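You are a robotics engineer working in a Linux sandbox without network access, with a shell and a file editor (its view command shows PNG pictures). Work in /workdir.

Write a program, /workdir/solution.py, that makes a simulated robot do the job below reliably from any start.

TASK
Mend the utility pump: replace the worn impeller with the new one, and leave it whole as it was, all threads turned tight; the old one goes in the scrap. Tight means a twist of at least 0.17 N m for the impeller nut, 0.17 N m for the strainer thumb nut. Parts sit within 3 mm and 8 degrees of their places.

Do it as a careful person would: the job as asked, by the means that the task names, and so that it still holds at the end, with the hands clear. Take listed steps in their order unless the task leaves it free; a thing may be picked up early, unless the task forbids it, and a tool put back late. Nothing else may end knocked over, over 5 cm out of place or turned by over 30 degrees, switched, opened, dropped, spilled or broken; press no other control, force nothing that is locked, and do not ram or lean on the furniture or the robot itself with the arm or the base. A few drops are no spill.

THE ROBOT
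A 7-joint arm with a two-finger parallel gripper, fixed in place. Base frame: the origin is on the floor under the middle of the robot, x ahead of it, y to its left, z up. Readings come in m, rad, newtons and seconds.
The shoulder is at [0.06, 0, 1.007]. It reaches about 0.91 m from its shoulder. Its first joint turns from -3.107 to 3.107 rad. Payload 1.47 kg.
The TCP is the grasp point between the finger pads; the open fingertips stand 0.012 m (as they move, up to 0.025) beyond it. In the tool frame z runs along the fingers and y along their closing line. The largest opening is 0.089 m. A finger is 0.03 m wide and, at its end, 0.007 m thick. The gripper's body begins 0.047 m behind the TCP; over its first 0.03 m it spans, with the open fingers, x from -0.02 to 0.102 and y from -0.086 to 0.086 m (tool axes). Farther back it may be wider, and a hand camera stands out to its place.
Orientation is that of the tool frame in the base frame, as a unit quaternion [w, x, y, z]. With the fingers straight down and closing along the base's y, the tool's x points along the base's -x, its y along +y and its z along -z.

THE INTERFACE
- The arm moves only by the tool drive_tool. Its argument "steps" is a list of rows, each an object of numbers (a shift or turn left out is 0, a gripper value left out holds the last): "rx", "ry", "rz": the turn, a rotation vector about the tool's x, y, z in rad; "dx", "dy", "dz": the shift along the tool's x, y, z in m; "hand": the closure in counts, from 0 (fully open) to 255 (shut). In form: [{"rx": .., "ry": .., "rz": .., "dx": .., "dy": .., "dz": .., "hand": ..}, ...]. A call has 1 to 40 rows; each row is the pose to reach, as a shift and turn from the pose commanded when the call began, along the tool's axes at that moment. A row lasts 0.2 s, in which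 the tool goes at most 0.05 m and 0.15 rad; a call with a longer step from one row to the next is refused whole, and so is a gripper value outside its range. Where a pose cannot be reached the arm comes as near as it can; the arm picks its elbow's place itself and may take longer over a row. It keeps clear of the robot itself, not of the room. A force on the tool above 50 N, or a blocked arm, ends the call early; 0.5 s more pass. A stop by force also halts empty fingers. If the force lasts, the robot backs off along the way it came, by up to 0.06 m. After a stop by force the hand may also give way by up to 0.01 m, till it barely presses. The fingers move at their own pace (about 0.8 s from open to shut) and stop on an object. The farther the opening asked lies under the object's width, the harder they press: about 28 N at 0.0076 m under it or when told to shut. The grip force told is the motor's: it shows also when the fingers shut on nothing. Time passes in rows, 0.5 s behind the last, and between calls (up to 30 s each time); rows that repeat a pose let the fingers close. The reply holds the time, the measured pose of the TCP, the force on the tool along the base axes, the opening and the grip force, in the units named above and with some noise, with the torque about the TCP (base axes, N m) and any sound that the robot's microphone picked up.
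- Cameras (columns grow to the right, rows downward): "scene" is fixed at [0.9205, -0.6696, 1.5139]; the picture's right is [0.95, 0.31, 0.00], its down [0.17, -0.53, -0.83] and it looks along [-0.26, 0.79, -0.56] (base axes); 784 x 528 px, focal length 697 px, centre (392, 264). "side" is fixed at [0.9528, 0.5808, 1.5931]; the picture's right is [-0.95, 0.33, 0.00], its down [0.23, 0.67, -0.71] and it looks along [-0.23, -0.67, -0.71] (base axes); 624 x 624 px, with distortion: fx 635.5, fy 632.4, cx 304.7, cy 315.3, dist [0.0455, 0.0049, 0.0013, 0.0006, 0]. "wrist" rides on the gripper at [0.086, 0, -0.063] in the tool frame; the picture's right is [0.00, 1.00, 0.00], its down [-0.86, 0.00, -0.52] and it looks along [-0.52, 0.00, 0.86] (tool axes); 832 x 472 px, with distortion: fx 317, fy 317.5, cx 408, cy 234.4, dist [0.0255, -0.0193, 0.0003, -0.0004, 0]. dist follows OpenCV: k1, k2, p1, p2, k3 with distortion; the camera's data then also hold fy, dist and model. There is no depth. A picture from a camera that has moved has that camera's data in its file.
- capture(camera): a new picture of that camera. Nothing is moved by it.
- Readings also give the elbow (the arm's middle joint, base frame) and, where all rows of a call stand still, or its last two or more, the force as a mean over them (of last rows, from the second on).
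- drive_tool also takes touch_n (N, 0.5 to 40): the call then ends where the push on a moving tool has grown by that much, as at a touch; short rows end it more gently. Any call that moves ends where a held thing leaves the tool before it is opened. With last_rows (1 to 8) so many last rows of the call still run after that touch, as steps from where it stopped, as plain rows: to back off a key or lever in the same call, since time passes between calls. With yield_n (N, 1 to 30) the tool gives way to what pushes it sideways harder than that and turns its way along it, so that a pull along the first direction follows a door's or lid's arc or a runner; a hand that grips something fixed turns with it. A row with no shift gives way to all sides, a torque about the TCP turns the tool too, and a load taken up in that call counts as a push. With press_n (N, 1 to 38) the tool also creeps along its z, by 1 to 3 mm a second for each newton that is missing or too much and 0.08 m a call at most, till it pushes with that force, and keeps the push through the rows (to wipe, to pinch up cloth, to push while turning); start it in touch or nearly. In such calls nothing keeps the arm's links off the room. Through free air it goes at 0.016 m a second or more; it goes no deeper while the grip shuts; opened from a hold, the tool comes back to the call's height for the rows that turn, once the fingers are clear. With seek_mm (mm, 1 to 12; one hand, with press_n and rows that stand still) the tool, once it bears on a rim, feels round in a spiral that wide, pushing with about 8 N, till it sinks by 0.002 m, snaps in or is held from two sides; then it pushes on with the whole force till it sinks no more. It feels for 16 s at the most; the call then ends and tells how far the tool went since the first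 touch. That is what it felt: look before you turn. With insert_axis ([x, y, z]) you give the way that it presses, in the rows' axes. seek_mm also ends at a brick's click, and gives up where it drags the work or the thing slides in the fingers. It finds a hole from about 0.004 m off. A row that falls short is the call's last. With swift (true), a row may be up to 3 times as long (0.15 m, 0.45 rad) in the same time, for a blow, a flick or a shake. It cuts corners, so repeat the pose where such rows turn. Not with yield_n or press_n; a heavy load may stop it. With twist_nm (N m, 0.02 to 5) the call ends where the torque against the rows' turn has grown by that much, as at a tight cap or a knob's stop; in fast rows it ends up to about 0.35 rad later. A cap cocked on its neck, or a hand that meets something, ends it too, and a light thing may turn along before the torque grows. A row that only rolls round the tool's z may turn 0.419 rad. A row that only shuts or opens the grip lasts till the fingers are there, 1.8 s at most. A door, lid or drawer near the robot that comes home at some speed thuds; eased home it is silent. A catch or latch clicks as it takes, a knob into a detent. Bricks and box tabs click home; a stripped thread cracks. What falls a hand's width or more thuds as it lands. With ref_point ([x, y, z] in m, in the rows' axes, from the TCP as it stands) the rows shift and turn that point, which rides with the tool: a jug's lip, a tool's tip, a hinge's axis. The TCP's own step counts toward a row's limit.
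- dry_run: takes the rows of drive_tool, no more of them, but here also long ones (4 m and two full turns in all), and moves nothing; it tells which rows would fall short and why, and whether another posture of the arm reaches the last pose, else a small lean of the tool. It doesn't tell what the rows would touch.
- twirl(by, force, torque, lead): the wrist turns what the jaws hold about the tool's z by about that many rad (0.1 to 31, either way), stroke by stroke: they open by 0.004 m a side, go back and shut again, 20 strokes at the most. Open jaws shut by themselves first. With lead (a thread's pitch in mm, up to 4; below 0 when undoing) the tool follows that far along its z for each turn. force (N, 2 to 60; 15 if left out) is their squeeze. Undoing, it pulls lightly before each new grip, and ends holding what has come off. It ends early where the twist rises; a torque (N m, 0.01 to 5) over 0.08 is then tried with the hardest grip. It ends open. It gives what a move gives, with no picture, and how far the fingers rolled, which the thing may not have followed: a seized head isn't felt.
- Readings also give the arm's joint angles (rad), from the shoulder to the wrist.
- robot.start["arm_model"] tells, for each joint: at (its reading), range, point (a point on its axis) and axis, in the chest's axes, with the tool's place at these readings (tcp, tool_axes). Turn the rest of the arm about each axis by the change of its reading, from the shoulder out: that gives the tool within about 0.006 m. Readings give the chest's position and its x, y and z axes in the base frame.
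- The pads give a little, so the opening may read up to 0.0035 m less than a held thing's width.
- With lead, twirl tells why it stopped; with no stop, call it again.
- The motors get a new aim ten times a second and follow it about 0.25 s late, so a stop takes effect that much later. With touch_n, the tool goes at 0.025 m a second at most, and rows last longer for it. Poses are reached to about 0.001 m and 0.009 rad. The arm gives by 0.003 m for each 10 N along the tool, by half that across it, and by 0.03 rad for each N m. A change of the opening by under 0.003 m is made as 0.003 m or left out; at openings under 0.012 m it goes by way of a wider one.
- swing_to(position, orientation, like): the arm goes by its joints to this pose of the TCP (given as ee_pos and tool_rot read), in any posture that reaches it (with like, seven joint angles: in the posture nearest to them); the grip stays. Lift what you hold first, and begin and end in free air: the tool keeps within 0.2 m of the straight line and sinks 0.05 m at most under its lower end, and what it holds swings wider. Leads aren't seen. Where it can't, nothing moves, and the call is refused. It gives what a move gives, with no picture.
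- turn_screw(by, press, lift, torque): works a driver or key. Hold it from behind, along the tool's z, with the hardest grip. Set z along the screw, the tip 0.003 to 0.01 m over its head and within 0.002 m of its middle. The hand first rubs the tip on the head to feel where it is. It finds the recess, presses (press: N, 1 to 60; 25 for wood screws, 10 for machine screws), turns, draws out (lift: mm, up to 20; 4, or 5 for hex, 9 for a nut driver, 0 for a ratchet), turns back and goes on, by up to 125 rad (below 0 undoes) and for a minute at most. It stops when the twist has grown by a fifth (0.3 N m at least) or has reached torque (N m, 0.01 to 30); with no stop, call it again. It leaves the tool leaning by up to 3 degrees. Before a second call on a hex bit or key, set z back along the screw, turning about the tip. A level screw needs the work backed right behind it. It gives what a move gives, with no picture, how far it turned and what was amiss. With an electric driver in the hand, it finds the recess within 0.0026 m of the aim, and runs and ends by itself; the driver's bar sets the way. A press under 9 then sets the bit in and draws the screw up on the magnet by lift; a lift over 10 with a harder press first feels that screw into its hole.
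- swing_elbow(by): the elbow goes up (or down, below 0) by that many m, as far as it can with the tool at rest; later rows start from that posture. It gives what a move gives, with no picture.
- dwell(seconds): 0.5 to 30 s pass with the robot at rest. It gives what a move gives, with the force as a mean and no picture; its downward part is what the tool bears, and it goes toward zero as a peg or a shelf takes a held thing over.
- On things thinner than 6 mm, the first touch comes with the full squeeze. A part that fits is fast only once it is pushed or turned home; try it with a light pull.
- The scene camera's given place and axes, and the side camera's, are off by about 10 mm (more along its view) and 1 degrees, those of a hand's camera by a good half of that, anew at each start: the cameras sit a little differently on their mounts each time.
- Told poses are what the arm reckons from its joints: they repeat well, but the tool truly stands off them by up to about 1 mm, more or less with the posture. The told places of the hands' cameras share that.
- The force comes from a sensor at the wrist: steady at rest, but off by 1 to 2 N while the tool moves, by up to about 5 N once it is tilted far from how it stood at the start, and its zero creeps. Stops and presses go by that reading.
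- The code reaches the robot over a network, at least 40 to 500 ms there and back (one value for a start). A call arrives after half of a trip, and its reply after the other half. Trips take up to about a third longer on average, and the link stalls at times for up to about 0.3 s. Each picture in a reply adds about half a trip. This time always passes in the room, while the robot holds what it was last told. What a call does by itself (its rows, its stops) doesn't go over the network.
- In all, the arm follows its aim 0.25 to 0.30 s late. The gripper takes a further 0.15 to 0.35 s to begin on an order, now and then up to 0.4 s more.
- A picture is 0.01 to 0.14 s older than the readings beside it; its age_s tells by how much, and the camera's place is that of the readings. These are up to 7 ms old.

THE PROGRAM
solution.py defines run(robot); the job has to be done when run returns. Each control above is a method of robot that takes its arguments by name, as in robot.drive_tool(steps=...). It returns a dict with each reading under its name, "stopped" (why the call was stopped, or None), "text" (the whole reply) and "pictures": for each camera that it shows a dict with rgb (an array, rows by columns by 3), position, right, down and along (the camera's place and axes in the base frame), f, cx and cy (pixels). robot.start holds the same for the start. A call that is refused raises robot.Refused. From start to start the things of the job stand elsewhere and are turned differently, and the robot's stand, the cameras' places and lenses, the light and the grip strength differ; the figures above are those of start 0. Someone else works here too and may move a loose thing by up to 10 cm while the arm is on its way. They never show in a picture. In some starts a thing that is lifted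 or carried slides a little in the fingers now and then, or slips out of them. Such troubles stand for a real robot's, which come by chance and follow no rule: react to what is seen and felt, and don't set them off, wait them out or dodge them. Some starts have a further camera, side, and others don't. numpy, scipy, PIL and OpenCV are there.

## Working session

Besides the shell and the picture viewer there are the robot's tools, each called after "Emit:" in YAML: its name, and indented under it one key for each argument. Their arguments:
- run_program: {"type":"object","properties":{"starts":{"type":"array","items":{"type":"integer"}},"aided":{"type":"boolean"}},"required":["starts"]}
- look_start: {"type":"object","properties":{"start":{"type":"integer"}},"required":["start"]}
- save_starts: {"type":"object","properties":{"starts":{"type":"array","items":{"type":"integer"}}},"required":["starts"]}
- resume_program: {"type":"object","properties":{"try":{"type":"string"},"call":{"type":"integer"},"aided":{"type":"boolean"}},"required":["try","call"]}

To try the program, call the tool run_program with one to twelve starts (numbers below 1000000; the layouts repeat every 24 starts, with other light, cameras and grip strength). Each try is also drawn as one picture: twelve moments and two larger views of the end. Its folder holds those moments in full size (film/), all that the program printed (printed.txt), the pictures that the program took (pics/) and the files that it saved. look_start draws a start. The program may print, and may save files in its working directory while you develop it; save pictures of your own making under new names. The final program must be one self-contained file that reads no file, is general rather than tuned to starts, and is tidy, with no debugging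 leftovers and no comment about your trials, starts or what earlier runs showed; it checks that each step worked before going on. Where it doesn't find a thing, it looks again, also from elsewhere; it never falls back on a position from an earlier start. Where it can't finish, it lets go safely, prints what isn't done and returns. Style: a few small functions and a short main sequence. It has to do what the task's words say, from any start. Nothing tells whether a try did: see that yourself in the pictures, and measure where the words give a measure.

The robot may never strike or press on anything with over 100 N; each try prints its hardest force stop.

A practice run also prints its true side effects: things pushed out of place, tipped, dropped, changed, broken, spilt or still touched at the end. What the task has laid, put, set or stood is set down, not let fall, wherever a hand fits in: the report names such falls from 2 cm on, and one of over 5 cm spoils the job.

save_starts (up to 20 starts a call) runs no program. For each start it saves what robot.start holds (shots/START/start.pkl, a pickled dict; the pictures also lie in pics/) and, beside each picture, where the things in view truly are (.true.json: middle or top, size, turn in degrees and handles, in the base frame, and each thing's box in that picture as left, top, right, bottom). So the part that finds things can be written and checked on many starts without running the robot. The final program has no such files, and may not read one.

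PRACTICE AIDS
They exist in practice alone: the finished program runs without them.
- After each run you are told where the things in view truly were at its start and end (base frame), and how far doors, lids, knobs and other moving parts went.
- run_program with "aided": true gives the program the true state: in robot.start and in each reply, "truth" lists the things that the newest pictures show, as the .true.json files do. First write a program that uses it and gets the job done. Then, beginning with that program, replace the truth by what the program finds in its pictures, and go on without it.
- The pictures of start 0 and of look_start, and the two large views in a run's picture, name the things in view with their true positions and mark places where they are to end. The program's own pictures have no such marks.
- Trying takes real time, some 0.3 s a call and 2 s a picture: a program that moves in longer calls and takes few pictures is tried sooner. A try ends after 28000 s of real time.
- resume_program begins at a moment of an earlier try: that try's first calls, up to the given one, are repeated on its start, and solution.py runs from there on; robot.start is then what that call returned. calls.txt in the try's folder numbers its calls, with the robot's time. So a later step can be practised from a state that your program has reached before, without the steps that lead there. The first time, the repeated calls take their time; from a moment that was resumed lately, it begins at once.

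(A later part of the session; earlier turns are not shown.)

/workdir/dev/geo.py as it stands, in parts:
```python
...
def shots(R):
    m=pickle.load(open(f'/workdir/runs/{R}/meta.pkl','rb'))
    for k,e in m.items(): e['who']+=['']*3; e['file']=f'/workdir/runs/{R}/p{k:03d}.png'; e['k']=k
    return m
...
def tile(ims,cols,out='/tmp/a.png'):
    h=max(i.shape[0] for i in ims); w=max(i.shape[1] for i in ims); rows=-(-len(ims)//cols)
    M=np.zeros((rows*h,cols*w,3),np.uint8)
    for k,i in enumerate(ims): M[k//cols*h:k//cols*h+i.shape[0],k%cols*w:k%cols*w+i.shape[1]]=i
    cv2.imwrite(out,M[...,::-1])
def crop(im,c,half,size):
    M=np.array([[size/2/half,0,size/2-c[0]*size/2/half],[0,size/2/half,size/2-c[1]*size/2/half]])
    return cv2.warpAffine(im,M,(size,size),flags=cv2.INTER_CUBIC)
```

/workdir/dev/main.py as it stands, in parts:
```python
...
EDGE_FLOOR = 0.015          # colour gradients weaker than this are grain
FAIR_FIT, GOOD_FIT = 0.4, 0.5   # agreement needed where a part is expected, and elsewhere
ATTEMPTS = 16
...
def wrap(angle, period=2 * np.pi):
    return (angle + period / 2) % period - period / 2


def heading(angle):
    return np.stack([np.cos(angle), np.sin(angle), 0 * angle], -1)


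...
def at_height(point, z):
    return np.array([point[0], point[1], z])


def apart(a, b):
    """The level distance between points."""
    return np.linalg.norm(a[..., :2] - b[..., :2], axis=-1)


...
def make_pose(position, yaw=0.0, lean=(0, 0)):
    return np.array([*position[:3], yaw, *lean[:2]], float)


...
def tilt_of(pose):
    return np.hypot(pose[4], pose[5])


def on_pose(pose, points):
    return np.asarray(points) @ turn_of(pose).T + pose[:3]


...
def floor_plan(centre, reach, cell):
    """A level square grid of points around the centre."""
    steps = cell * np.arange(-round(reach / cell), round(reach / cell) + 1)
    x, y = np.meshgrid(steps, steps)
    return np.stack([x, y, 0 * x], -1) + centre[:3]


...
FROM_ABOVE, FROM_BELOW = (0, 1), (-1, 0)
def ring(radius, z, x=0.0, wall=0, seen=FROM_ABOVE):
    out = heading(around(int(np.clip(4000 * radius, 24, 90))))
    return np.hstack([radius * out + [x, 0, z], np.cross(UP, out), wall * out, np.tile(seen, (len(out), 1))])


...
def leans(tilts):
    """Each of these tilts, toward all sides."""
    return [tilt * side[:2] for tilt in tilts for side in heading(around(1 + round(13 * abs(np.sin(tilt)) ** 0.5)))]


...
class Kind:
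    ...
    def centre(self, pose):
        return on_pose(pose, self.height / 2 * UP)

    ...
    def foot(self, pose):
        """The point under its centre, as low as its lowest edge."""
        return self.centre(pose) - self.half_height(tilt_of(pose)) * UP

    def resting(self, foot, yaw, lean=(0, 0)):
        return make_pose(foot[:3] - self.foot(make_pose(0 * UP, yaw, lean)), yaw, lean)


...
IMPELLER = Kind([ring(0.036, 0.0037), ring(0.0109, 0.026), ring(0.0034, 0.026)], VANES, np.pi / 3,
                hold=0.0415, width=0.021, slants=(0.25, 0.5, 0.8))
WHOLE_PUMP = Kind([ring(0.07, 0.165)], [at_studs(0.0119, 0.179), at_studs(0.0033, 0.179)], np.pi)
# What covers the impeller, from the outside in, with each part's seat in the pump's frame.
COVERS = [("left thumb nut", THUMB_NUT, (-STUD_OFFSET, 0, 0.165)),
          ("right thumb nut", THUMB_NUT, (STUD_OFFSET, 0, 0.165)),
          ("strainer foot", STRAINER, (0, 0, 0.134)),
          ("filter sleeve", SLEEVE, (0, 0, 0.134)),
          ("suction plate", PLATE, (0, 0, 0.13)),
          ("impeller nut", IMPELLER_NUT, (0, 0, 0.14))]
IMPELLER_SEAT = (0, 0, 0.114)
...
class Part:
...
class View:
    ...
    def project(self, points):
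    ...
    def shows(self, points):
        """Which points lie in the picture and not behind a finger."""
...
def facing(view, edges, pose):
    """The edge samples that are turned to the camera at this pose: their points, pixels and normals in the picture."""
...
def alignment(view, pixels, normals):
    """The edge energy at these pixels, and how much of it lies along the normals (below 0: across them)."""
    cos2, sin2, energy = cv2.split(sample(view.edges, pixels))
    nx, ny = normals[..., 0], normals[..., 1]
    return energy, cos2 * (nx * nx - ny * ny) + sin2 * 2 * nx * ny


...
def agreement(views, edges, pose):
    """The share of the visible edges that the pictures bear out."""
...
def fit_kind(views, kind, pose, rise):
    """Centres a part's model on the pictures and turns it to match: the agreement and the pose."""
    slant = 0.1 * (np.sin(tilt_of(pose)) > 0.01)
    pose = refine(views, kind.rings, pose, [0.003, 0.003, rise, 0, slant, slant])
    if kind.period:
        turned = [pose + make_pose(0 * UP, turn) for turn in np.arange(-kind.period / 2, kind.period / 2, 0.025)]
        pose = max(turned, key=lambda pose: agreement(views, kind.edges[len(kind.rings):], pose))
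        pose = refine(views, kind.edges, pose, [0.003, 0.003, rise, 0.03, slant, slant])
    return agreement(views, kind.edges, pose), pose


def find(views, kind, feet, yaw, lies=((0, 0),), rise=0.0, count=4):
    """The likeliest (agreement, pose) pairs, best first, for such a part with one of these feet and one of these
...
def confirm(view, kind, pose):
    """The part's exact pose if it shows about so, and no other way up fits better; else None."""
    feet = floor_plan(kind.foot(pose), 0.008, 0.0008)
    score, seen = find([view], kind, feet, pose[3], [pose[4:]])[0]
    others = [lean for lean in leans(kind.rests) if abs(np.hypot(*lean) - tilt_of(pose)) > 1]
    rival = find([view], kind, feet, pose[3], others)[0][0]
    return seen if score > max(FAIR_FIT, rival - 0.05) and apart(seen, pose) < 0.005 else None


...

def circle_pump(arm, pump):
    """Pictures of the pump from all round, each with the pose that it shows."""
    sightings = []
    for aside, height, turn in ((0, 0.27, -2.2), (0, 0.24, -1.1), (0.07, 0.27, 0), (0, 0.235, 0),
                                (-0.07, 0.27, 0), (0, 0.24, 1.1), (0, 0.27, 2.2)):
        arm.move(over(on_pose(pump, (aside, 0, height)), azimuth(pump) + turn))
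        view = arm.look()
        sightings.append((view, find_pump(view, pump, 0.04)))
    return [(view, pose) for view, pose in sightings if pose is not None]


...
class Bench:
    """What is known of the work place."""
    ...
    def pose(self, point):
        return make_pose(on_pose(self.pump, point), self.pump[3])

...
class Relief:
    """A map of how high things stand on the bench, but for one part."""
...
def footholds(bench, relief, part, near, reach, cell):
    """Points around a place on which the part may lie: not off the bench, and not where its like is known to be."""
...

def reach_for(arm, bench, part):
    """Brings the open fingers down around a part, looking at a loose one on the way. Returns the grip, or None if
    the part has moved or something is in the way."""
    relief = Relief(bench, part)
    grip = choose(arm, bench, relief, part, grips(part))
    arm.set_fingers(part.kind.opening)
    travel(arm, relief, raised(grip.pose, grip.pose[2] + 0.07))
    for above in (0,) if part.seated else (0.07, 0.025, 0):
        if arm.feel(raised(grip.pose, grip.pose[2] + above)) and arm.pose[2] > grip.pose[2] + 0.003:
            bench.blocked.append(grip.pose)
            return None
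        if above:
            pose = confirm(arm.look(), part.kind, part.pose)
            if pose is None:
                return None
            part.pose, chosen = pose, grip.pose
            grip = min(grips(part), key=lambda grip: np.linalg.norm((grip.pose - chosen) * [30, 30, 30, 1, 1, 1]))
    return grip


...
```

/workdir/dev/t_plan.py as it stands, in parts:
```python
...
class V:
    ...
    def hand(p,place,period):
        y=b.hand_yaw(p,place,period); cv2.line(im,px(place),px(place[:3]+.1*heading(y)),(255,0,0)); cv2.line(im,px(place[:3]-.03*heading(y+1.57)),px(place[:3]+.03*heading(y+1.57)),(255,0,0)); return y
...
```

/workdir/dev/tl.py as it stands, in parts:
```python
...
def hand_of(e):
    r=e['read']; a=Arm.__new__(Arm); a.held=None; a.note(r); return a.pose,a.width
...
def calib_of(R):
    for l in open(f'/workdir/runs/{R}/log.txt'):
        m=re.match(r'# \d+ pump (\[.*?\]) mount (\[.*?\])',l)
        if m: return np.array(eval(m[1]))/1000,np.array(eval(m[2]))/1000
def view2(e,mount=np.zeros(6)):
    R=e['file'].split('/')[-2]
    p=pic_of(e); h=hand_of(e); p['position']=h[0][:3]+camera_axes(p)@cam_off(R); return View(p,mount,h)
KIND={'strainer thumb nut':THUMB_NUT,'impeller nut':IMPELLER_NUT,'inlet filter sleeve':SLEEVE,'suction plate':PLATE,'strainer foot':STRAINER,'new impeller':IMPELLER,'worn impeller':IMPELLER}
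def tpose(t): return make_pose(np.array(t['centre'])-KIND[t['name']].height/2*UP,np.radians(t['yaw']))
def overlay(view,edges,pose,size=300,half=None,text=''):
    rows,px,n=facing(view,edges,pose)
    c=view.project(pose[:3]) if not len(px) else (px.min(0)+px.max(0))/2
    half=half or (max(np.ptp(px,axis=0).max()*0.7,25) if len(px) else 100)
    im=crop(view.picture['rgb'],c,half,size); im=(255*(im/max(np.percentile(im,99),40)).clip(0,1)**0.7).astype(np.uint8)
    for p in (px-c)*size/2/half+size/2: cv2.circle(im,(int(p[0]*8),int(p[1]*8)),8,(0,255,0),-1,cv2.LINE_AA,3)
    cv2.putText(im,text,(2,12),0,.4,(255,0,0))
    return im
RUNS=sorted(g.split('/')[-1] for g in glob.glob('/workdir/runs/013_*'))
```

```bash
cd /workdir/dev && cat > t_conf.py <<'EOF'
from tl import *
import collections,sys
res=collections.defaultdict(list); bad=[]; t0=time.time()
for R in RUNS:
    pump,mount=calib_of(R)
    for e in shots(R).values():
        if e['cam']!='wrist' or e['who'][1] in('circle_pump',) or e['k']<22: continue
        v=None; hp,w=hand_of(e)
        for t in e['truth'] or []:
            if t['name'] not in KIND: continue
            k=KIND[t['name']]; p=tpose(t)
            if apart(p,hp)>0.03 or hp[2]-p[2]<k.hold+0.015 or t['tilt'] not in (0,180): continue
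            if p[2]>0.8 and 'is_seen' not in e['who']: continue
            if p[2]>0.8 and t['name']!=e['part'].replace('left ','strainer ').replace('right ','strainer ').replace('filter','inlet filter'): continue
            v=v or view2(e,mount)
            if t['tilt']==180: p=k.resting(p,0,(np.pi,0))
            near=p+[*np.random.uniform(-.002,.002,2),0,np.random.uniform(-.1,.1),0,0]
            feet=floor_plan(k.foot(near),0.008,0.0008); t1=time.time()
            score,seen=find([v],k,feet,near[3],[near[4:]])[0]
            others=[l for l in leans(k.rests) if abs(np.hypot(*l)-tilt_of(p))>1]
            rival,rp=find([v],k,feet,near[3],others)[0]
            key=t['name'],t['tilt'],'seat' if p[2]>.8 else 'far' if hp[2]>0.9 else 'near'
            res[key].append((score,score-rival,apart(seen,p)*1e3,abs(np.degrees(wrap(seen[3]-p[3],k.period))) if k.period else 0,time.time()-t1))
            if score<0.45 or score-rival<0.03:
                print('low',R,e['k'],key,'%.2f rival %.2f'%(score,rival),flush=True); bad.append(overlay(v,k.edges,seen,230,text='%s %d %.2f'%(R[9:],e['k'],score)))
                if rp is not None: bad.append(overlay(v,k.edges,rp,230,text='rival %.2f'%rival))
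for k,L in sorted(res.items()):
    L=np.array(L); print(k,len(L),'score',np.percentile(L[:,0],[0,10,50]),'margin',np.percentile(L[:,1],[0,10,50]),'err',np.percentile(L[:,2],[50,100]),'yaw',L[:,3].max().round(1),'t %.2f'%L[:,4].mean())
print(time.time()-t0)
if bad: tile(bad[:48],8)
EOF
python t_conf.py
```

```text
low 013_start29 254 ('strainer foot', 0, 'near') 0.43 rival 0.00
low 013_start29 256 ('strainer foot', 0, 'near') 0.44 rival 0.00
low 013_start34 263 ('strainer thumb nut', 180, 'near') 0.62 rival 0.64
low 013_start39 228 ('strainer foot', 0, 'near') 0.37 rival 0.00
low 013_start39 239 ('strainer foot', 0, 'seat') 0.44 rival 0.00
('impeller nut', 0, 'far') 9 score [0.67 0.72 0.79] margin [0.14 0.23 0.28] err [0.98 2.05] yaw 0.0 t 0.09
('impeller nut', 0, 'near') 27 score [0.68 0.71 0.8 ] margin [0.09 0.14 0.38] err [0.78 2.65] yaw 0.0 t 0.10
('impeller nut', 0, 'seat') 8 score [0.62 0.63 0.67] margin [0.24 0.24 0.29] err [0.69 1.27] yaw 0.0 t 0.09
('impeller nut', 180, 'near') 2 score [0.62 0.62 0.63] margin [0.08 0.08 0.08] err [0.37 0.63] yaw 0.0 t 0.08
('inlet filter sleeve', 0, 'far') 9 score [0.69 0.71 0.86] margin [0.45 0.51 0.62] err [0.98 1.57] yaw 0.0 t 0.09
('inlet filter sleeve', 0, 'near') 28 score [0.51 0.67 0.79] margin [0.13 0.34 0.47] err [0.81 3.07] yaw 0.0 t 0.08
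('inlet filter sleeve', 0, 'seat') 8 score [0.45 0.54 0.71] margin [0.18 0.26 0.39] err [0.85 1.34] yaw 0.0 t 0.09
('new impeller', 0, 'far') 12 score [0.63 0.67 0.71] margin [0.63 0.67 0.71] err [0.88 2.35] yaw 1.2 t 0.13
('new impeller', 0, 'near') 20 score [0.45 0.58 0.67] margin [0.45 0.58 0.67] err [0.65 2.34] yaw 1.0 t 0.12
('new impeller', 0, 'seat') 9 score [0.61 0.62 0.68] margin [0.61 0.62 0.68] err [0.96 1.6 ] yaw 0.8 t 0.12
('strainer foot', 0, 'far') 8 score [0.76 0.77 0.82] margin [0.76 0.77 0.82] err [0.68 1.06] yaw 0.6 t 0.26
('strainer foot', 0, 'near') 27 score [0.37 0.47 0.64] margin [0.37 0.47 0.64] err [0.89 1.79] yaw 1.8 t 0.26
('strainer foot', 0, 'seat') 8 score [0.44 0.52 0.6 ] margin [0.44 0.52 0.6 ] err [0.7  1.93] yaw 0.9 t 0.26
('strainer thumb nut', 0, 'far') 15 score [0.6  0.64 0.74] margin [0.18 0.2  0.25] err [0.97 2.06] yaw 0.0 t 0.08
('strainer thumb nut', 0, 'near') 54 score [0.61 0.64 0.72] margin [0.03 0.14 0.26] err [0.73 2.86] yaw 0.0 t 0.09
('strainer thumb nut', 0, 'seat') 12 score [0.47 0.5  0.57] margin [0.09 0.11 0.16] err [0.91 1.86] yaw 0.0 t 0.09
('strainer thumb nut', 180, 'near') 2 score [0.62 0.62 0.63] margin [-0.02 -0.01  0.01] err [0.75 0.83] yaw 0.0 t 0.07
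('suction plate', 0, 'far') 9 score [0.77 0.81 0.83] margin [0.77 0.81 0.83] err [0.67 1.5 ] yaw 0.6 t 0.25
('suction plate', 0, 'near') 30 score [0.47 0.53 0.68] margin [0.47 0.53 0.68] err [0.55 1.89] yaw 0.7 t 0.25
('suction plate', 0, 'seat') 8 score [0.69 0.7  0.73] margin [0.69 0.7  0.73] err [0.98 1.85] yaw 0.4 t 0.25
('worn impeller', 0, 'far') 10 score [0.59 0.61 0.65] margin [0.59 0.61 0.65] err [0.67 1.62] yaw 0.8 t 0.13
('worn impeller', 0, 'near') 10 score [0.68 0.69 0.71] margin [0.68 0.69 0.71] err [0.59 1.92] yaw 0.7 t 0.12
57.70821022987366
```

View /tmp/a.png

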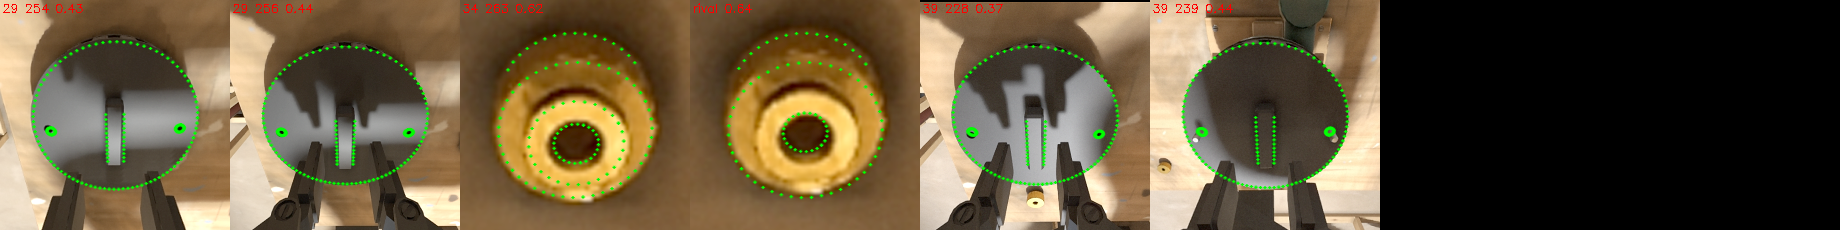

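```bash
cd /workdir/dev && cat > t_inv.py <<'EOF'
from tl import *
ims=[]
for R in RUNS:
    pump,mount=calib_of(R)
    for e in shots(R).values():
        if e['cam']!='wrist': continue
        hp,w=hand_of(e)
        for t in e['truth'] or []:
            if t['name'] not in KIND or t['tilt'] in (0,): continue
            k=KIND[t['name']]; p=tpose(t); v=view2(e,mount)
            d=np.linalg.norm(v.eye-p[:3])
            if d>0.33 or not v.shows(p[:3]) or 'nut' not in t['name']: continue
            print(len(ims)//2,R,e['k'],t,'%.3f'%d)
            p=k.resting(p,0,(np.pi,0)); c=view_c=v.project(k.centre(p)); half=317*0.02/d
            im=crop(v.picture['rgb'],c,half,230); im=(255*(im/max(np.percentile(im,99),40)).clip(0,1)**0.7).astype(np.uint8); ims.append(im.copy())
            for q in (facing(v,k.edges,p)[1]-c)*115/half+115: cv2.circle(im,(int(q[0]*8),int(q[1]*8)),8,(0,255,0),-1,cv2.LINE_AA,3)
            ims.append(im)
tile(ims[:48],8)
EOF
python t_inv.py
```

```text
0 013_start24 276 {'name': 'strainer thumb nut', 'centre': [0.591, 0.287, 0.946], 'size': [0.022, 0.022, 0.014], 'yaw': -45.0, 'tilt': 1, 'foot_top_z': [0.939, 0.953]} 0.128
1 013_start29 169 {'name': 'impeller nut', 'centre': [0.594, 0.354, 0.947], 'size': [0.02, 0.02, 0.014], 'yaw': -45.0, 'tilt': 1, 'foot_top_z': [0.94, 0.954]} 0.125
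2 013_start30 276 {'name': 'strainer thumb nut', 'centre': [0.47, -0.064, 0.948], 'size': [0.022, 0.022, 0.014], 'yaw': -90.0, 'tilt': 1, 'foot_top_z': [0.941, 0.955]} 0.124
3 013_start31 253 {'name': 'strainer thumb nut', 'centre': [0.52, -0.124, 0.947], 'size': [0.022, 0.022, 0.014], 'yaw': -91.0, 'tilt': 1, 'foot_top_z': [0.94, 0.954]} 0.119
4 013_start34 172 {'name': 'impeller nut', 'centre': [0.593, 0.282, 0.947], 'size': [0.02, 0.02, 0.014], 'yaw': -46.0, 'tilt': 1, 'foot_top_z': [0.94, 0.954]} 0.125
5 013_start34 259 {'name': 'strainer thumb nut', 'centre': [0.36, 0.282, 0.747], 'size': [0.022, 0.022, 0.014], 'yaw': 173.0, 'tilt': 180, 'foot_top_z': [0.74, 0.754]} 0.310
6 013_start34 263 {'name': 'strainer thumb nut', 'centre': [0.36, 0.282, 0.747], 'size': [0.022, 0.022, 0.014], 'yaw': 173.0, 'tilt': 180, 'foot_top_z': [0.74, 0.754]} 0.182
7 013_start34 265 {'name': 'strainer thumb nut', 'centre': [0.36, 0.282, 0.747], 'size': [0.022, 0.022, 0.014], 'yaw': 173.0, 'tilt': 180, 'foot_top_z': [0.74, 0.754]} 0.145
8 013_start34 270 {'name': 'strainer thumb nut', 'centre': [0.633, 0.243, 0.948], 'size': [0.022, 0.022, 0.014], 'yaw': 180.0, 'tilt': 180, 'foot_top_z': [0.941, 0.955]} 0.125
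9 013_start34 283 {'name': 'strainer thumb nut', 'centre': [0.633, 0.244, 0.912], 'size': [0.022, 0.022, 0.014], 'yaw': -2.0, 'tilt': 180, 'foot_top_z': [0.905, 0.919]} 0.208
10 013_start34 292 {'name': 'strainer thumb nut', 'centre': [0.632, 0.242, 0.947], 'size': [0.022, 0.022, 0.014], 'yaw': -1.0, 'tilt': 180, 'foot_top_z': [0.94, 0.954]} 0.125
11 013_start34 303 {'name': 'strainer thumb nut', 'centre': [0.634, 0.243, 0.912], 'size': [0.022, 0.022, 0.014], 'yaw': -170.0, 'tilt': 180, 'foot_top_z': [0.905, 0.919]} 0.208
12 013_start34 312 {'name': 'strainer thumb nut', 'centre': [0.631, 0.242, 0.947], 'size': [0.022, 0.022, 0.014], 'yaw': 180.0, 'tilt': 180, 'foot_top_z': [0.94, 0.954]} 0.126
13 013_start34 325 {'name': 'strainer thumb nut', 'centre': [0.633, 0.243, 0.912], 'size': [0.022, 0.022, 0.014], 'yaw': -11.0, 'tilt': 180, 'foot_top_z': [0.905, 0.919]} 0.207
14 013_start34 334 {'name': 'strainer thumb nut', 'centre': [0.632, 0.242, 0.946], 'size': [0.022, 0.022, 0.014], 'yaw': -14.0, 'tilt': 180, 'foot_top_z': [0.939, 0.953]} 0.126
15 013_start34 347 {'name': 'strainer thumb nut', 'centre': [0.634, 0.244, 0.912], 'size': [0.022, 0.022, 0.014], 'yaw': 177.0, 'tilt': 180, 'foot_top_z': [0.905, 0.919]} 0.208
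16 013_start34 356 {'name': 'strainer thumb nut', 'centre': [0.632, 0.241, 0.948], 'size': [0.022, 0.022, 0.014], 'yaw': 180.0, 'tilt': 180, 'foot_top_z': [0.941, 0.955]} 0.125
17 013_start34 369 {'name': 'strainer thumb nut', 'centre': [0.633, 0.244, 0.912], 'size': [0.022, 0.022, 0.014], 'yaw': 167.0, 'tilt': 180, 'foot_top_z': [0.905, 0.919]} 0.208
18 013_start34 378 {'name': 'strainer thumb nut', 'centre': [0.633, 0.242, 0.947], 'size': [0.022, 0.022, 0.014], 'yaw': 178.0, 'tilt': 180, 'foot_top_z': [0.94, 0.954]} 0.125
19 013_start34 390 {'name': 'strainer thumb nut', 'centre': [0.634, 0.244, 0.912], 'size': [0.022, 0.022, 0.014], 'yaw': 168.0, 'tilt': 180, 'foot_top_z': [0.905, 0.919]} 0.208
20 013_start34 399 {'name': 'strainer thumb nut', 'centre': [0.632, 0.241, 0.947], 'size': [0.022, 0.022, 0.014], 'yaw': -179.0, 'tilt': 179, 'foot_top_z': [0.939, 0.954]} 0.126
21 013_start39 287 {'name': 'strainer thumb nut', 'centre': [0.449, 0.429, 0.947], 'size': [0.022, 0.022, 0.014], 'yaw': 134.0, 'tilt': 1, 'foot_top_z': [0.94, 0.954]} 0.118
22 013_start41 118 {'name': 'impeller nut', 'centre': [0.275, 0.027, 0.747], 'size': [0.02, 0.02, 0.014], 'yaw': -171.0, 'tilt': 180, 'foot_top_z': [0.74, 0.754]} 0.192
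23 013_start41 120 {'name': 'impeller nut', 'centre': [0.275, 0.027, 0.747], 'size': [0.02, 0.02, 0.014], 'yaw': -171.0, 'tilt': 180, 'foot_top_z': [0.74, 0.754]} 0.153
24 013_start41 181 {'name': 'impeller nut', 'centre': [0.466, -0.22, 0.947], 'size': [0.02, 0.02, 0.014], 'yaw': 180.0, 'tilt': 179, 'foot_top_z': [0.939, 0.954]} 0.135
25 013_start41 196 {'name': 'impeller nut', 'centre': [0.469, -0.22, 0.887], 'size': [0.02, 0.02, 0.014], 'yaw': -1.0, 'tilt': 180, 'foot_top_z': [0.88, 0.894]} 0.238
26 013_start41 204 {'name': 'impeller nut', 'centre': [0.468, -0.22, 0.947], 'size': [0.02, 0.02, 0.014], 'yaw': 0.0, 'tilt': 180, 'foot_top_z': [0.94, 0.954]} 0.134
27 013_start41 217 {'name': 'impeller nut', 'centre': [0.471, -0.22, 0.887], 'size': [0.02, 0.02, 0.014], 'yaw': 179.0, 'tilt': 180, 'foot_top_z': [0.88, 0.894]} 0.238
28 013_start41 225 {'name': 'impeller nut', 'centre': [0.468, -0.22, 0.946], 'size': [0.02, 0.02, 0.014], 'yaw': -178.0, 'tilt': 179, 'foot_top_z': [0.939, 0.954]} 0.134
29 013_start41 239 {'name': 'impeller nut', 'centre': [0.47, -0.219, 0.887], 'size': [0.02, 0.02, 0.014], 'yaw': 0.0, 'tilt': 180, 'foot_top_z': [0.88, 0.894]} 0.238
30 013_start41 247 {'name': 'impeller nut', 'centre': [0.469, -0.22, 0.947], 'size': [0.02, 0.02, 0.014], 'yaw': 1.0, 'tilt': 180, 'foot_top_z': [0.94, 0.954]} 0.133
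31 013_start41 257 {'name': 'impeller nut', 'centre': [0.439, -0.227, 0.867], 'size': [0.02, 0.02, 0.014], 'yaw': 179.0, 'tilt': 51, 'foot_top_z': [0.853, 0.881]} 0.269
32 013_start41 269 {'name': 'impeller nut', 'centre': [0.439, -0.227, 0.867], 'size': [0.02, 0.02, 0.014], 'yaw': 179.0, 'tilt': 51, 'foot_top_z': [0.853, 0.881]} 0.269
33 013_start41 275 {'name': 'impeller nut', 'centre': [0.439, -0.227, 0.867], 'size': [0.02, 0.02, 0.014], 'yaw': 179.0, 'tilt': 51, 'foot_top_z': [0.853, 0.881]} 0.223
34 013_start41 278 {'name': 'impeller nut', 'centre': [0.439, -0.227, 0.867], 'size': [0.02, 0.02, 0.014], 'yaw': 179.0, 'tilt': 51, 'foot_top_z': [0.853, 0.881]} 0.269
35 013_start41 284 {'name': 'impeller nut', 'centre': [0.439, -0.227, 0.867], 'size': [0.02, 0.02, 0.014], 'yaw': 179.0, 'tilt': 51, 'foot_top_z': [0.853, 0.881]} 0.223
36 013_start41 287 {'name': 'impeller nut', 'centre': [0.439, -0.227, 0.867], 'size': [0.02, 0.02, 0.014], 'yaw': 179.0, 'tilt': 51, 'foot_top_z': [0.853, 0.881]} 0.269
37 013_start41 293 {'name': 'impeller nut', 'centre': [0.439, -0.227, 0.867], 'size': [0.02, 0.02, 0.014], 'yaw': 179.0, 'tilt': 51, 'foot_top_z': [0.853, 0.881]} 0.223
```

View /tmp/a.png

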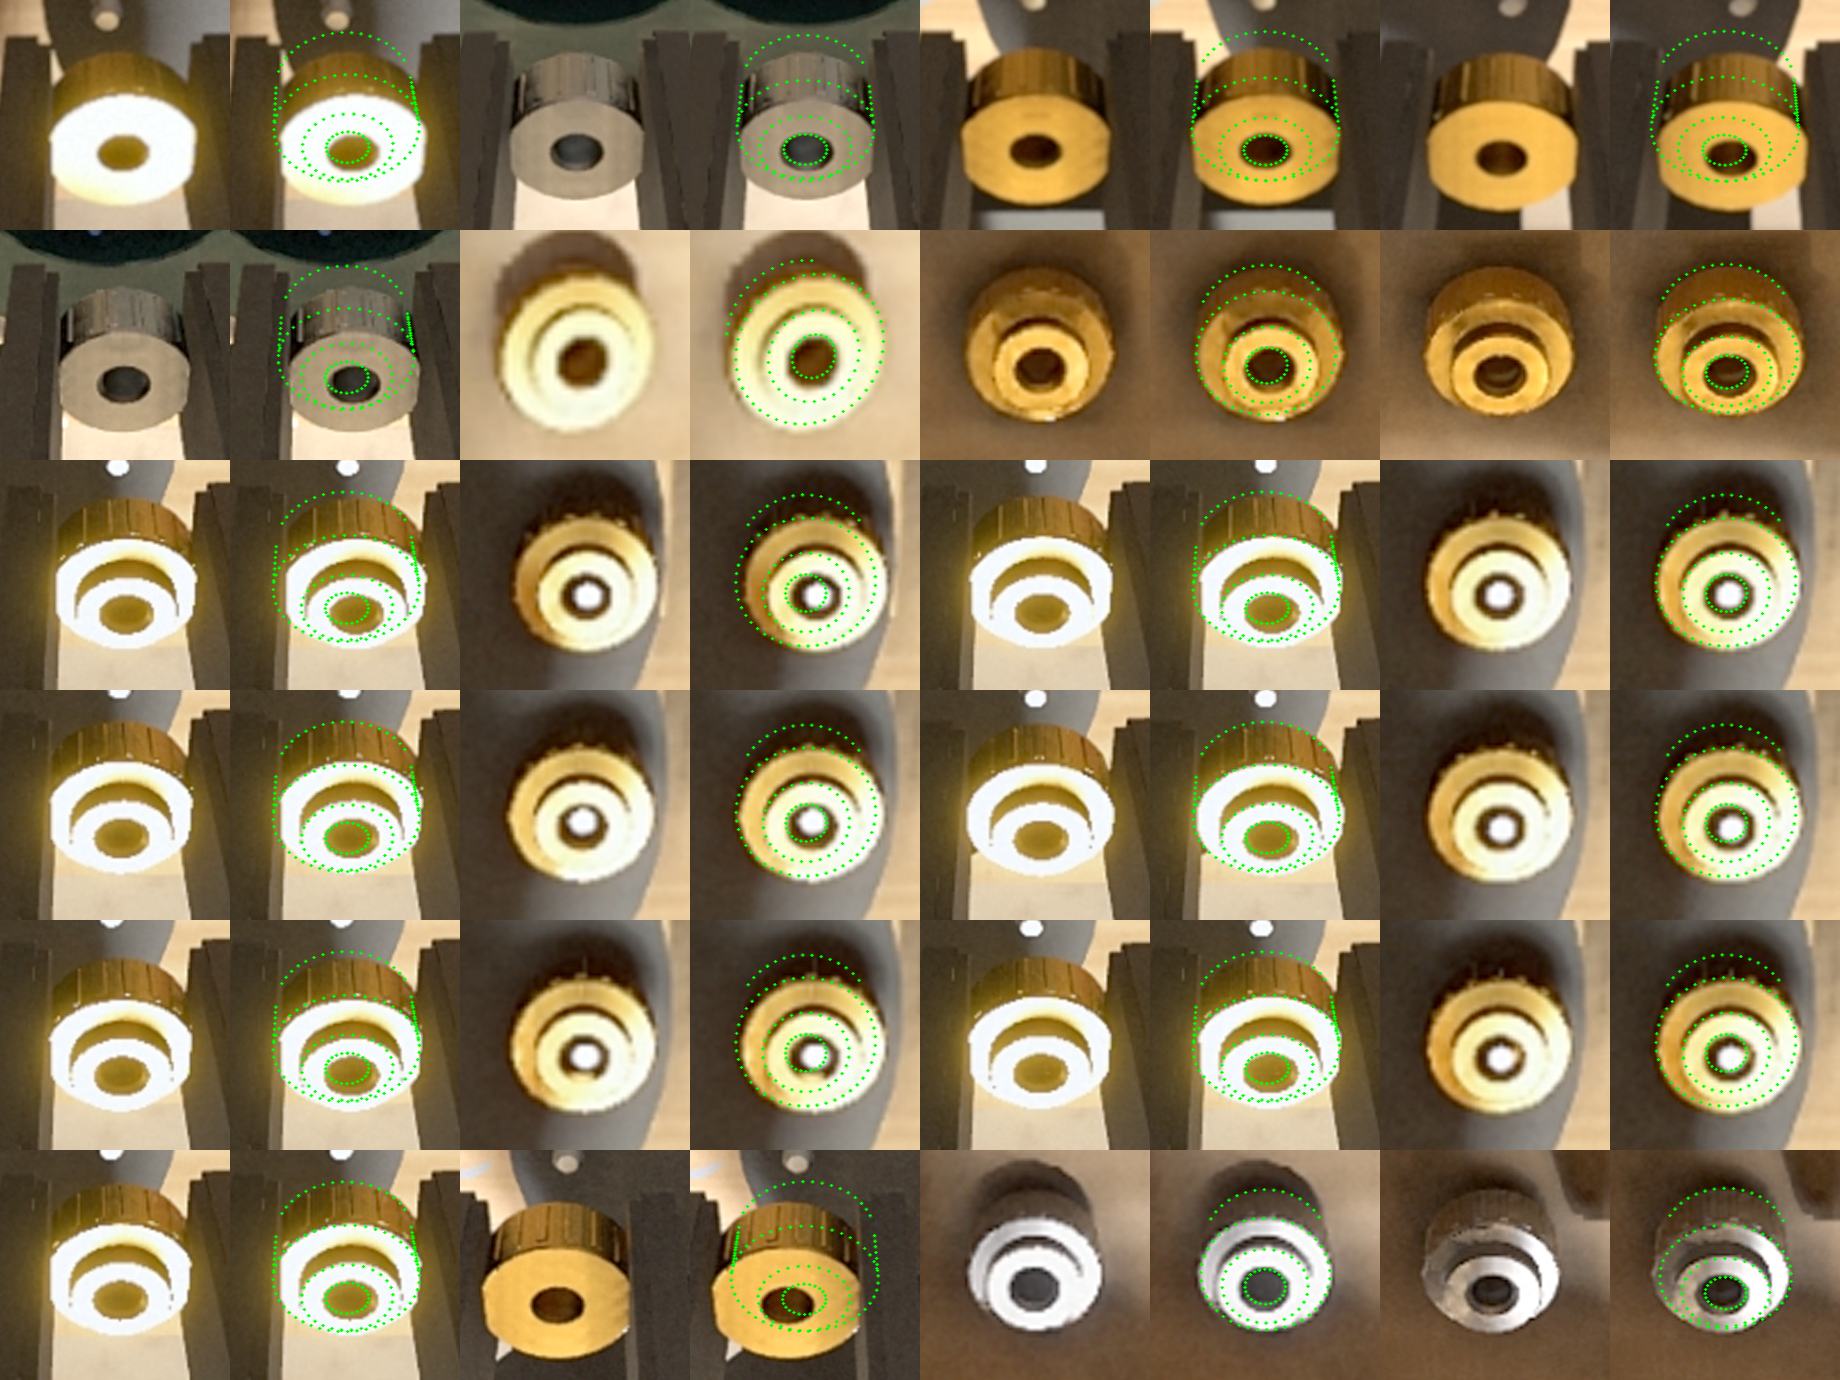

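```bash
cd /workdir/dev && cat > t_inv2.py <<'EOF'
from tl import *
L=[];ims=[]
BLANK=np.vstack([ring(r,0.014) for r in (0.0055,0.007,0.0085)])
for R in RUNS:
    pump,mount=calib_of(R)
    for e in shots(R).values():
        if e['cam']!='wrist' or e['k']<22: continue
        hp,w=hand_of(e); v=None
        for t in e['truth'] or []:
            if 'nut' not in t['name'] or 2<t['tilt']<178: continue
            k=KIND[t['name']]; p=tpose(t)
            if apart(p,hp)>0.06 or (p[2]>0.8 and 'is_seen' not in e['who'] and 'insert' not in e['who']): continue
            if t['name']=='impeller nut' and p[2]>.8 and e['part']!='impeller nut': continue
            if t['tilt']<5 and np.random.rand()<0.4: continue
            v=v or view2(e,mount)
            if v.shows(on_pose(p,k.rings[:,:3])).mean()<0.6: continue
            feet=floor_plan(p,0.006,0.0008)
            su,pu=find([v],k,feet,0,[(0,0)])[0]; si,pi=find([v],k,feet,0,[(np.pi,0)])[0]
            boss=agreement([v],ring(0.007,0,seen=FROM_BELOW),pi)
            pts,px,n=facing(v,BLANK,pu); en,al=alignment(v,px[:,None],n[:,None]); blank=np.maximum(al/(en+(2*EDGE_FLOOR)**2),0).mean()
            bl2=agreement([v],ring(0.007,0.014),pu)
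            L.append((t['tilt']>90,su,si,boss,blank,bl2,np.linalg.norm(v.eye-p[:3])))
            if t['tilt']<5 and (si>su-0.1 or blank>0.25): ims.append(overlay(v,k.edges,pi,230,text='%s %d u%.2f i%.2f b%.2f bl%.2f'%(R[9:],e['k'],su,si,boss,blank)))
L=np.array(L,float)
for c in (0,1):
    A=L[L[:,0]==c]; print(c,len(A))
    for n,x in (('su',A[:,1]),('si',A[:,2]),('su-si',A[:,1]-A[:,2]),('boss',A[:,3]),('blank',A[:,4]),('bl2',A[:,5])): print('  ',n,np.percentile(x,[0,5,25,50,75,95,100]))
tile(ims[:32],8)
EOF
python t_inv2.py
```

```text
0 113
   su [0.45 0.55 0.64 0.71 0.79 0.88 0.91]
   si [0.22 0.28 0.33 0.37 0.43 0.53 0.65]
   su-si [0.07 0.19 0.26 0.33 0.39 0.46 0.48]
   boss [0.   0.   0.03 0.1  0.18 0.29 0.34]
   blank [0.05 0.09 0.17 0.24 0.32 0.44 0.64]
   bl2 [0.   0.   0.01 0.08 0.15 0.25 0.29]
1 16
   su [0.24 0.28 0.42 0.47 0.53 0.65 0.79]
   si [0.47 0.48 0.49 0.52 0.61 0.68 0.77]
   su-si [-0.27 -0.26 -0.08 -0.06 -0.03 -0.    0.02]
   boss [0.21 0.23 0.25 0.36 0.42 0.48 0.6 ]
   blank [0.13 0.13 0.53 0.59 0.6  0.7  0.71]
   bl2 [0.11 0.12 0.28 0.33 0.36 0.46 0.61]
```

View /tmp/a.png

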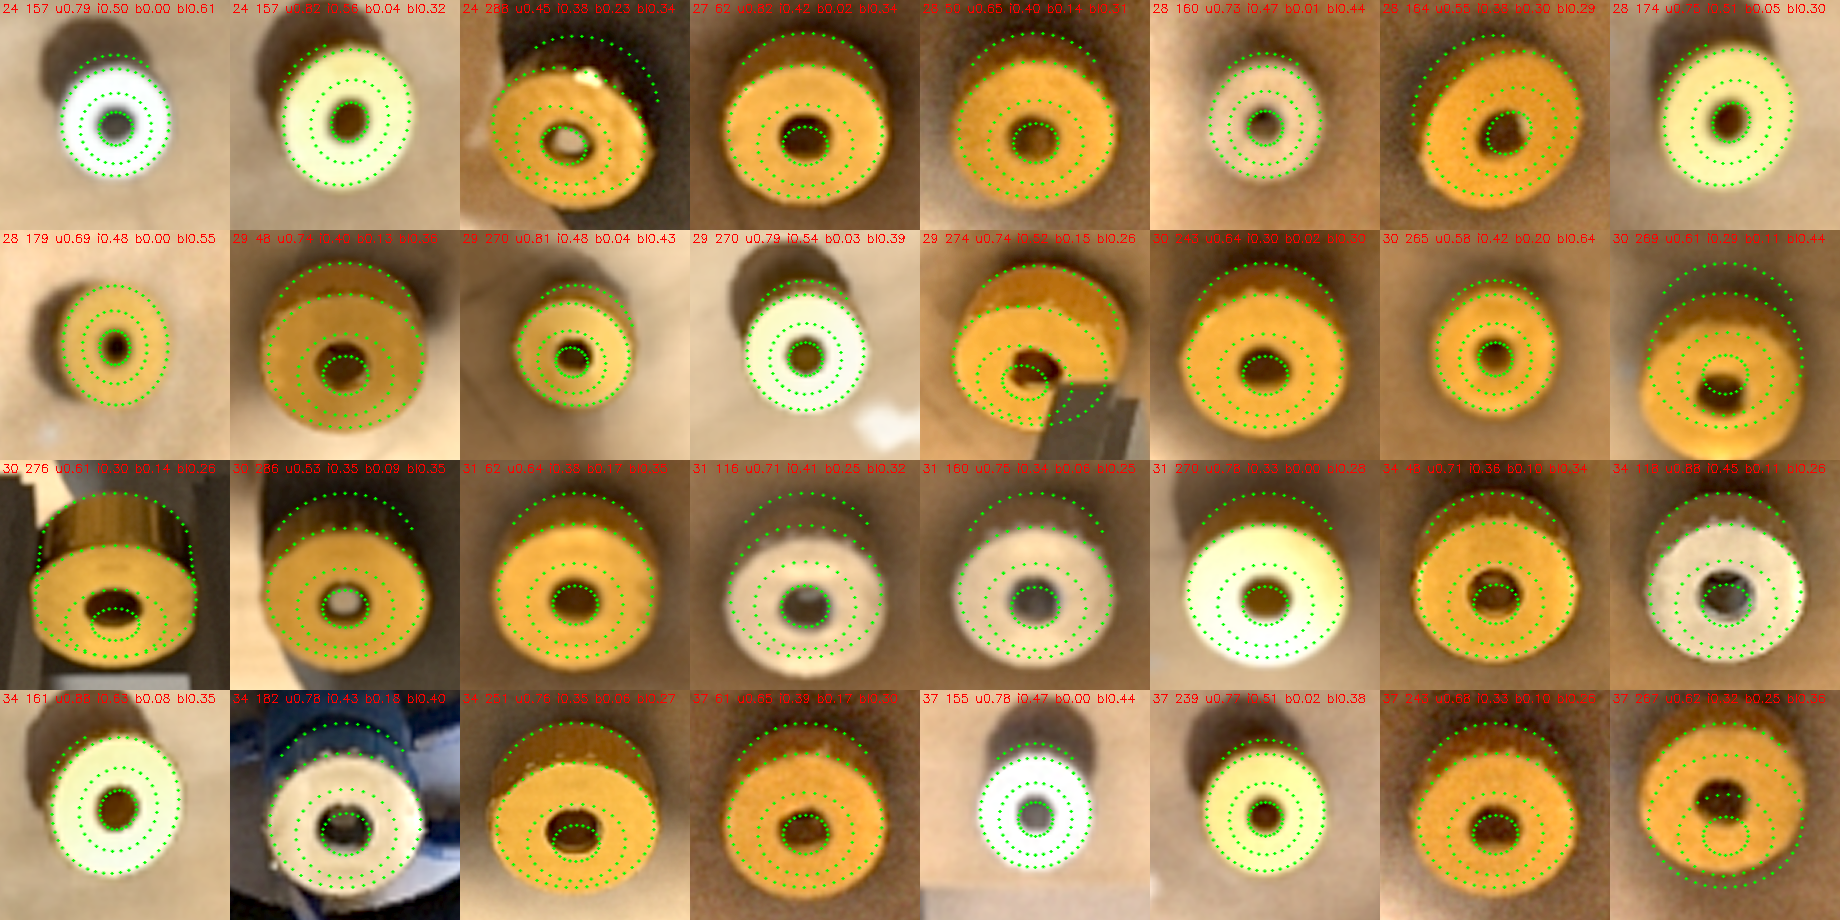

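```bash
cd /workdir/dev && python - <<'EOF'
s=open('main.py').read()
s=s.replace('''    """Centres a part's model on the pictures and turns it to match: the agreement and the pose."""''','''    """Centres a part's model on the pictures and turns it to match: the agreement and the pose. An overturned part
    gets a little credit, as the edges of its underside are faint."""''')
s=s.replace("    return agreement(views, kind.edges, pose), pose\n","    return agreement(views, kind.edges, pose) + 0.08 * (tilt_of(pose) > 2.8), pose\n")
s=s.replace("rival - 0.05) and apart","rival - 0.03) and apart")
open('main.py','w').write(s)
EOF
cat > t_abs.py <<'EOF'
from tl import *
import collections
res=collections.defaultdict(list); ims=[]
SE={n:(k,q) for n,k,q in COVERS}; SE['new impeller']=(IMPELLER,IMPELLER_SEAT); SE['whole']=(WHOLE_PUMP,(0,0,0))
order=['new impeller','impeller nut','suction plate','filter sleeve','strainer foot','right thumb nut','left thumb nut','whole']
for R in RUNS:
    pump,mount=calib_of(R); b=Bench(pump)
    if R[9:] in('34','41','38'): continue
    for e in shots(R).values():
        if e['cam']!='wrist' or e['k']<22: continue
        if 'is_seen' in e['who']:
            v=view2(e,mount); i=order.index(e['part'] or 'whole')
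            for j,n in enumerate(order):
                if j<i or (j>i+2 and n!='whole'): continue
                k,q=SE[n]; p=b.pose(q)
                s,seen=find([v],k,floor_plan(k.foot(p),0.008,0.0008),p[3],[p[4:]])[0]
                here=j==i or (n=='whole' and i==6)
                res[n,here,i if n=='whole' else 0].append((s,apart(seen,p)*1e3))
        elif 'reach_for' in e['who'] and np.random.rand()<.3:
            v=view2(e,mount); hp=v.hand[0]
            if hp[2]>0.87: continue
            for n in order[:6]:
                k=SE[n][0]; p=make_pose(at_height(hp,.74)+np.random.uniform(.03,.06)*heading(hp[3]+np.random.uniform(-1,1)),hp[3])
                if any(apart(np.array(t['centre']),p)<0.012 for t in e['truth'] if 'centre' in t): continue
                s,seen=find([v],k,floor_plan(p,0.008,0.0008),p[3],[p[4:]])[0]
                res[n,'bench',0].append((s,apart(seen,p)*1e3))
                if s>0.35: ims.append(overlay(v,k.edges,seen,230,text='%s %.2f'%(n,s)))
for k,L in sorted(res.items(),key=str):
    L=np.array(L); print(k,len(L),'score',np.percentile(L[:,0],[0,10,50,90,100]),'off',np.percentile(L[:,1],[50,100]))
if ims: tile(ims[:24],8)
EOF
python t_abs.py
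```

```text
('filter sleeve', 'bench', 0) 32 score [0.08 0.09 0.14 0.18 0.22] off [ 8.06 11.66]
('filter sleeve', False, 0) 14 score [0.21 0.21 0.23 0.27 0.31] off [ 5.69 11.17]
('filter sleeve', True, 0) 7 score [0.45 0.52 0.66 0.79 0.81] off [0.92 2.2 ]
('impeller nut', 'bench', 0) 30 score [0.12 0.14 0.19 0.24 0.3 ] off [ 7.07 11.4 ]
('impeller nut', False, 0) 8 score [0.4  0.42 0.44 0.45 0.45] off [7.   7.62]
('impeller nut', True, 0) 7 score [0.64 0.64 0.68 0.76 0.78] off [0.43 0.67]
('left thumb nut', False, 0) 13 score [0.2  0.2  0.23 0.25 0.26] off [ 8.91 12.03]
('left thumb nut', True, 0) 6 score [0.53 0.53 0.58 0.62 0.62] off [0.62 1.22]
('new impeller', 'bench', 0) 32 score [0.11 0.13 0.15 0.2  0.22] off [ 7.11 11.01]
('new impeller', True, 0) 8 score [0.62 0.63 0.69 0.74 0.75] off [0.69 1.06]
('right thumb nut', 'bench', 0) 31 score [0.11 0.14 0.19 0.26 0.31] off [ 7.76 11.28]
('right thumb nut', False, 0) 14 score [0.15 0.16 0.19 0.23 0.26] off [ 8.64 10.29]
('right thumb nut', True, 0) 6 score [0.49 0.51 0.57 0.64 0.67] off [0.43 1.14]
('strainer foot', 'bench', 0) 31 score [0.1  0.14 0.17 0.25 0.26] off [ 7.78 11.08]
('strainer foot', False, 0) 14 score [0.19 0.19 0.21 0.25 0.27] off [ 7.31 10.94]
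('strainer foot', True, 0) 7 score [0.63 0.63 0.66 0.71 0.72] off [0.95 1.16]
('suction plate', 'bench', 0) 31 score [0.12 0.13 0.16 0.21 0.21] off [ 8.35 11.86]
('suction plate', False, 0) 15 score [0.24 0.24 0.25 0.27 0.28] off [3.31 4.75]
('suction plate', True, 0) 7 score [0.71 0.73 0.75 0.82 0.84] off [0.78 1.25]
('whole', False, 0) 8 score [0.19 0.19 0.2  0.22 0.23] off [3.84 9.77]
('whole', False, 1) 7 score [0.19 0.19 0.2  0.23 0.23] off [5.7  8.88]
('whole', False, 2) 7 score [0.18 0.19 0.2  0.21 0.23] off [ 7.22 10.62]
('whole', False, 3) 7 score [0.17 0.18 0.19 0.2  0.22] off [ 6.52 10.18]
('whole', False, 4) 7 score [0.43 0.46 0.49 0.53 0.53] off [0.87 1.2 ]
('whole', False, 5) 6 score [0.53 0.54 0.55 0.56 0.56] off [0.82 1.24]
('whole', True, 6) 6 score [0.59 0.6  0.64 0.68 0.71] off [0.35 0.76]
('whole', True, 7) 6 score [0.64 0.64 0.68 0.71 0.71] off [0.62 0.75]
```

```bash
cd /workdir/dev && sed -i 's/^FAIR_FIT, GOOD_FIT = 0.4, 0.5 /FAIR_FIT, GOOD_FIT = 0.35, 0.5/' main.py && grep -n "FAIR_FIT" main.py && cat >> tl.py <<'EOF'
def bench_of(R,e):
    pump,mount=calib_of(R); b=Bench(pump); mine={}
    for t in e['truth']:
        if t['name'] in KIND:
            k=KIND[t['name']]; p=tpose(t)
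            if t['tilt']>170: p=k.resting(p,0,(np.pi,0))
            part=Part(t['name'],k,b.pose((0,0,.1)),p); part.t=t; b.parts.append(part)
        if t['name']=='scrap': b.tray=make_pose(at_height(t['top'],pump[2]),np.radians(t.get('yaw',0)))
    return b,mount
EOF
cat > t_hunt.py <<'EOF'
from tl import *
import collections
res=collections.defaultdict(list); ims=[]; T0=time.time()
for R in RUNS:
    for e in shots(R).values():
        if e['cam']!='wrist' or e['k']<22: continue
        hp,w=hand_of(e)
        if hp[2]<0.955 or 'insert' in e['who'] or np.random.rand()<0.6: continue
        b,mount=bench_of(R,e); v=None
        for part in b.parts:
            k=part.kind
            if part.pose[2]>0.8 or np.abs(part.pose-hp)[:2].max()>0.14 or 2<part.t['tilt']<178: continue
            v=v or view2(e,mount)
            if v.shows(on_pose(part.pose,k.rings[:,:3])).mean()<0.6: continue
            t0=time.time(); rel=Relief(b,part); t1=time.time()
            feet=footholds(b,rel,part,hp,0.149,0.0017)
            fits=find([v],k,feet,part.pose[3]+0.3,leans(k.rests),count=8)
            good=[f for f in fits if apart(k.foot(f[1]),k.foot(part.pose))<0.006]; false=[f for f in fits if apart(k.foot(f[1]),k.foot(part.pose))>=0.012]
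            g=max([f[0] for f in good],default=0); f=max(false,key=lambda f:f[0],default=(0,None))
            res[part.name].append((g,f[0],t1-t0,time.time()-t1))
            if g<0.5: print('low',R,e['k'],part.name,'%.2f'%g,flush=True); ims.append(overlay(v,k.edges,part.pose,230,text='miss %s %d %.2f'%(R[9:],e['k'],g)))
            if f[0]>0.5: ims.append(overlay(v,k.edges,f[1],230,text='false %s %d %.2f'%(R[9:],e['k'],f[0])))
for k,L in sorted(res.items()):
    L=np.array(L); print(k,len(L),'true',np.percentile(L[:,0],[0,10,50]),'false',np.percentile(L[:,1],[50,90,100]),'t',L[:,2:].mean(0))
print(time.time()-T0)
if ims: tile(ims[:40],8)
EOF
timeout 550 python t_hunt.py
```

```text
37:FAIR_FIT, GOOD_FIT = 0.35, 0.5  # agreement needed where a part is expected, and elsewhere
453:    return seen if score > max(FAIR_FIT, rival - 0.03) and apart(seen, pose) < 0.005 else None
461:    return pose if score > FAIR_FIT else None
470:    return poses[np.argmax(scores)] if max(scores) > 0.8 * FAIR_FIT else expected
694:    if agreement(views, WHOLE_PUMP.edges, poses[0]) < FAIR_FIT:
low 013_start41 137 new impeller 0.00
impeller nut 3 true [0.73 0.75 0.8 ] false [0.4  0.44 0.45] t [0.08 0.58]
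inlet filter sleeve 9 true [0.67 0.72 0.83] false [0.37 0.53 0.54] t [0.07 0.71]
new impeller 14 true [0.   0.58 0.64] false [0.24 0.3  0.36] t [0.06 0.39]
strainer foot 4 true [0.78 0.78 0.82] false [0.23 0.26 0.26] t [0.09 0.72]
strainer thumb nut 25 true [0.58 0.64 0.75] false [0.53 0.77 0.79] t [0.07 0.72]
suction plate 5 true [0.78 0.8  0.83] false [0.27 0.3  0.32] t [0.07 0.7 ]
worn impeller 6 true [0.61 0.63 0.65] false [0.21 0.25 0.26] t [0.08 0.38]
46.512970209121704
```

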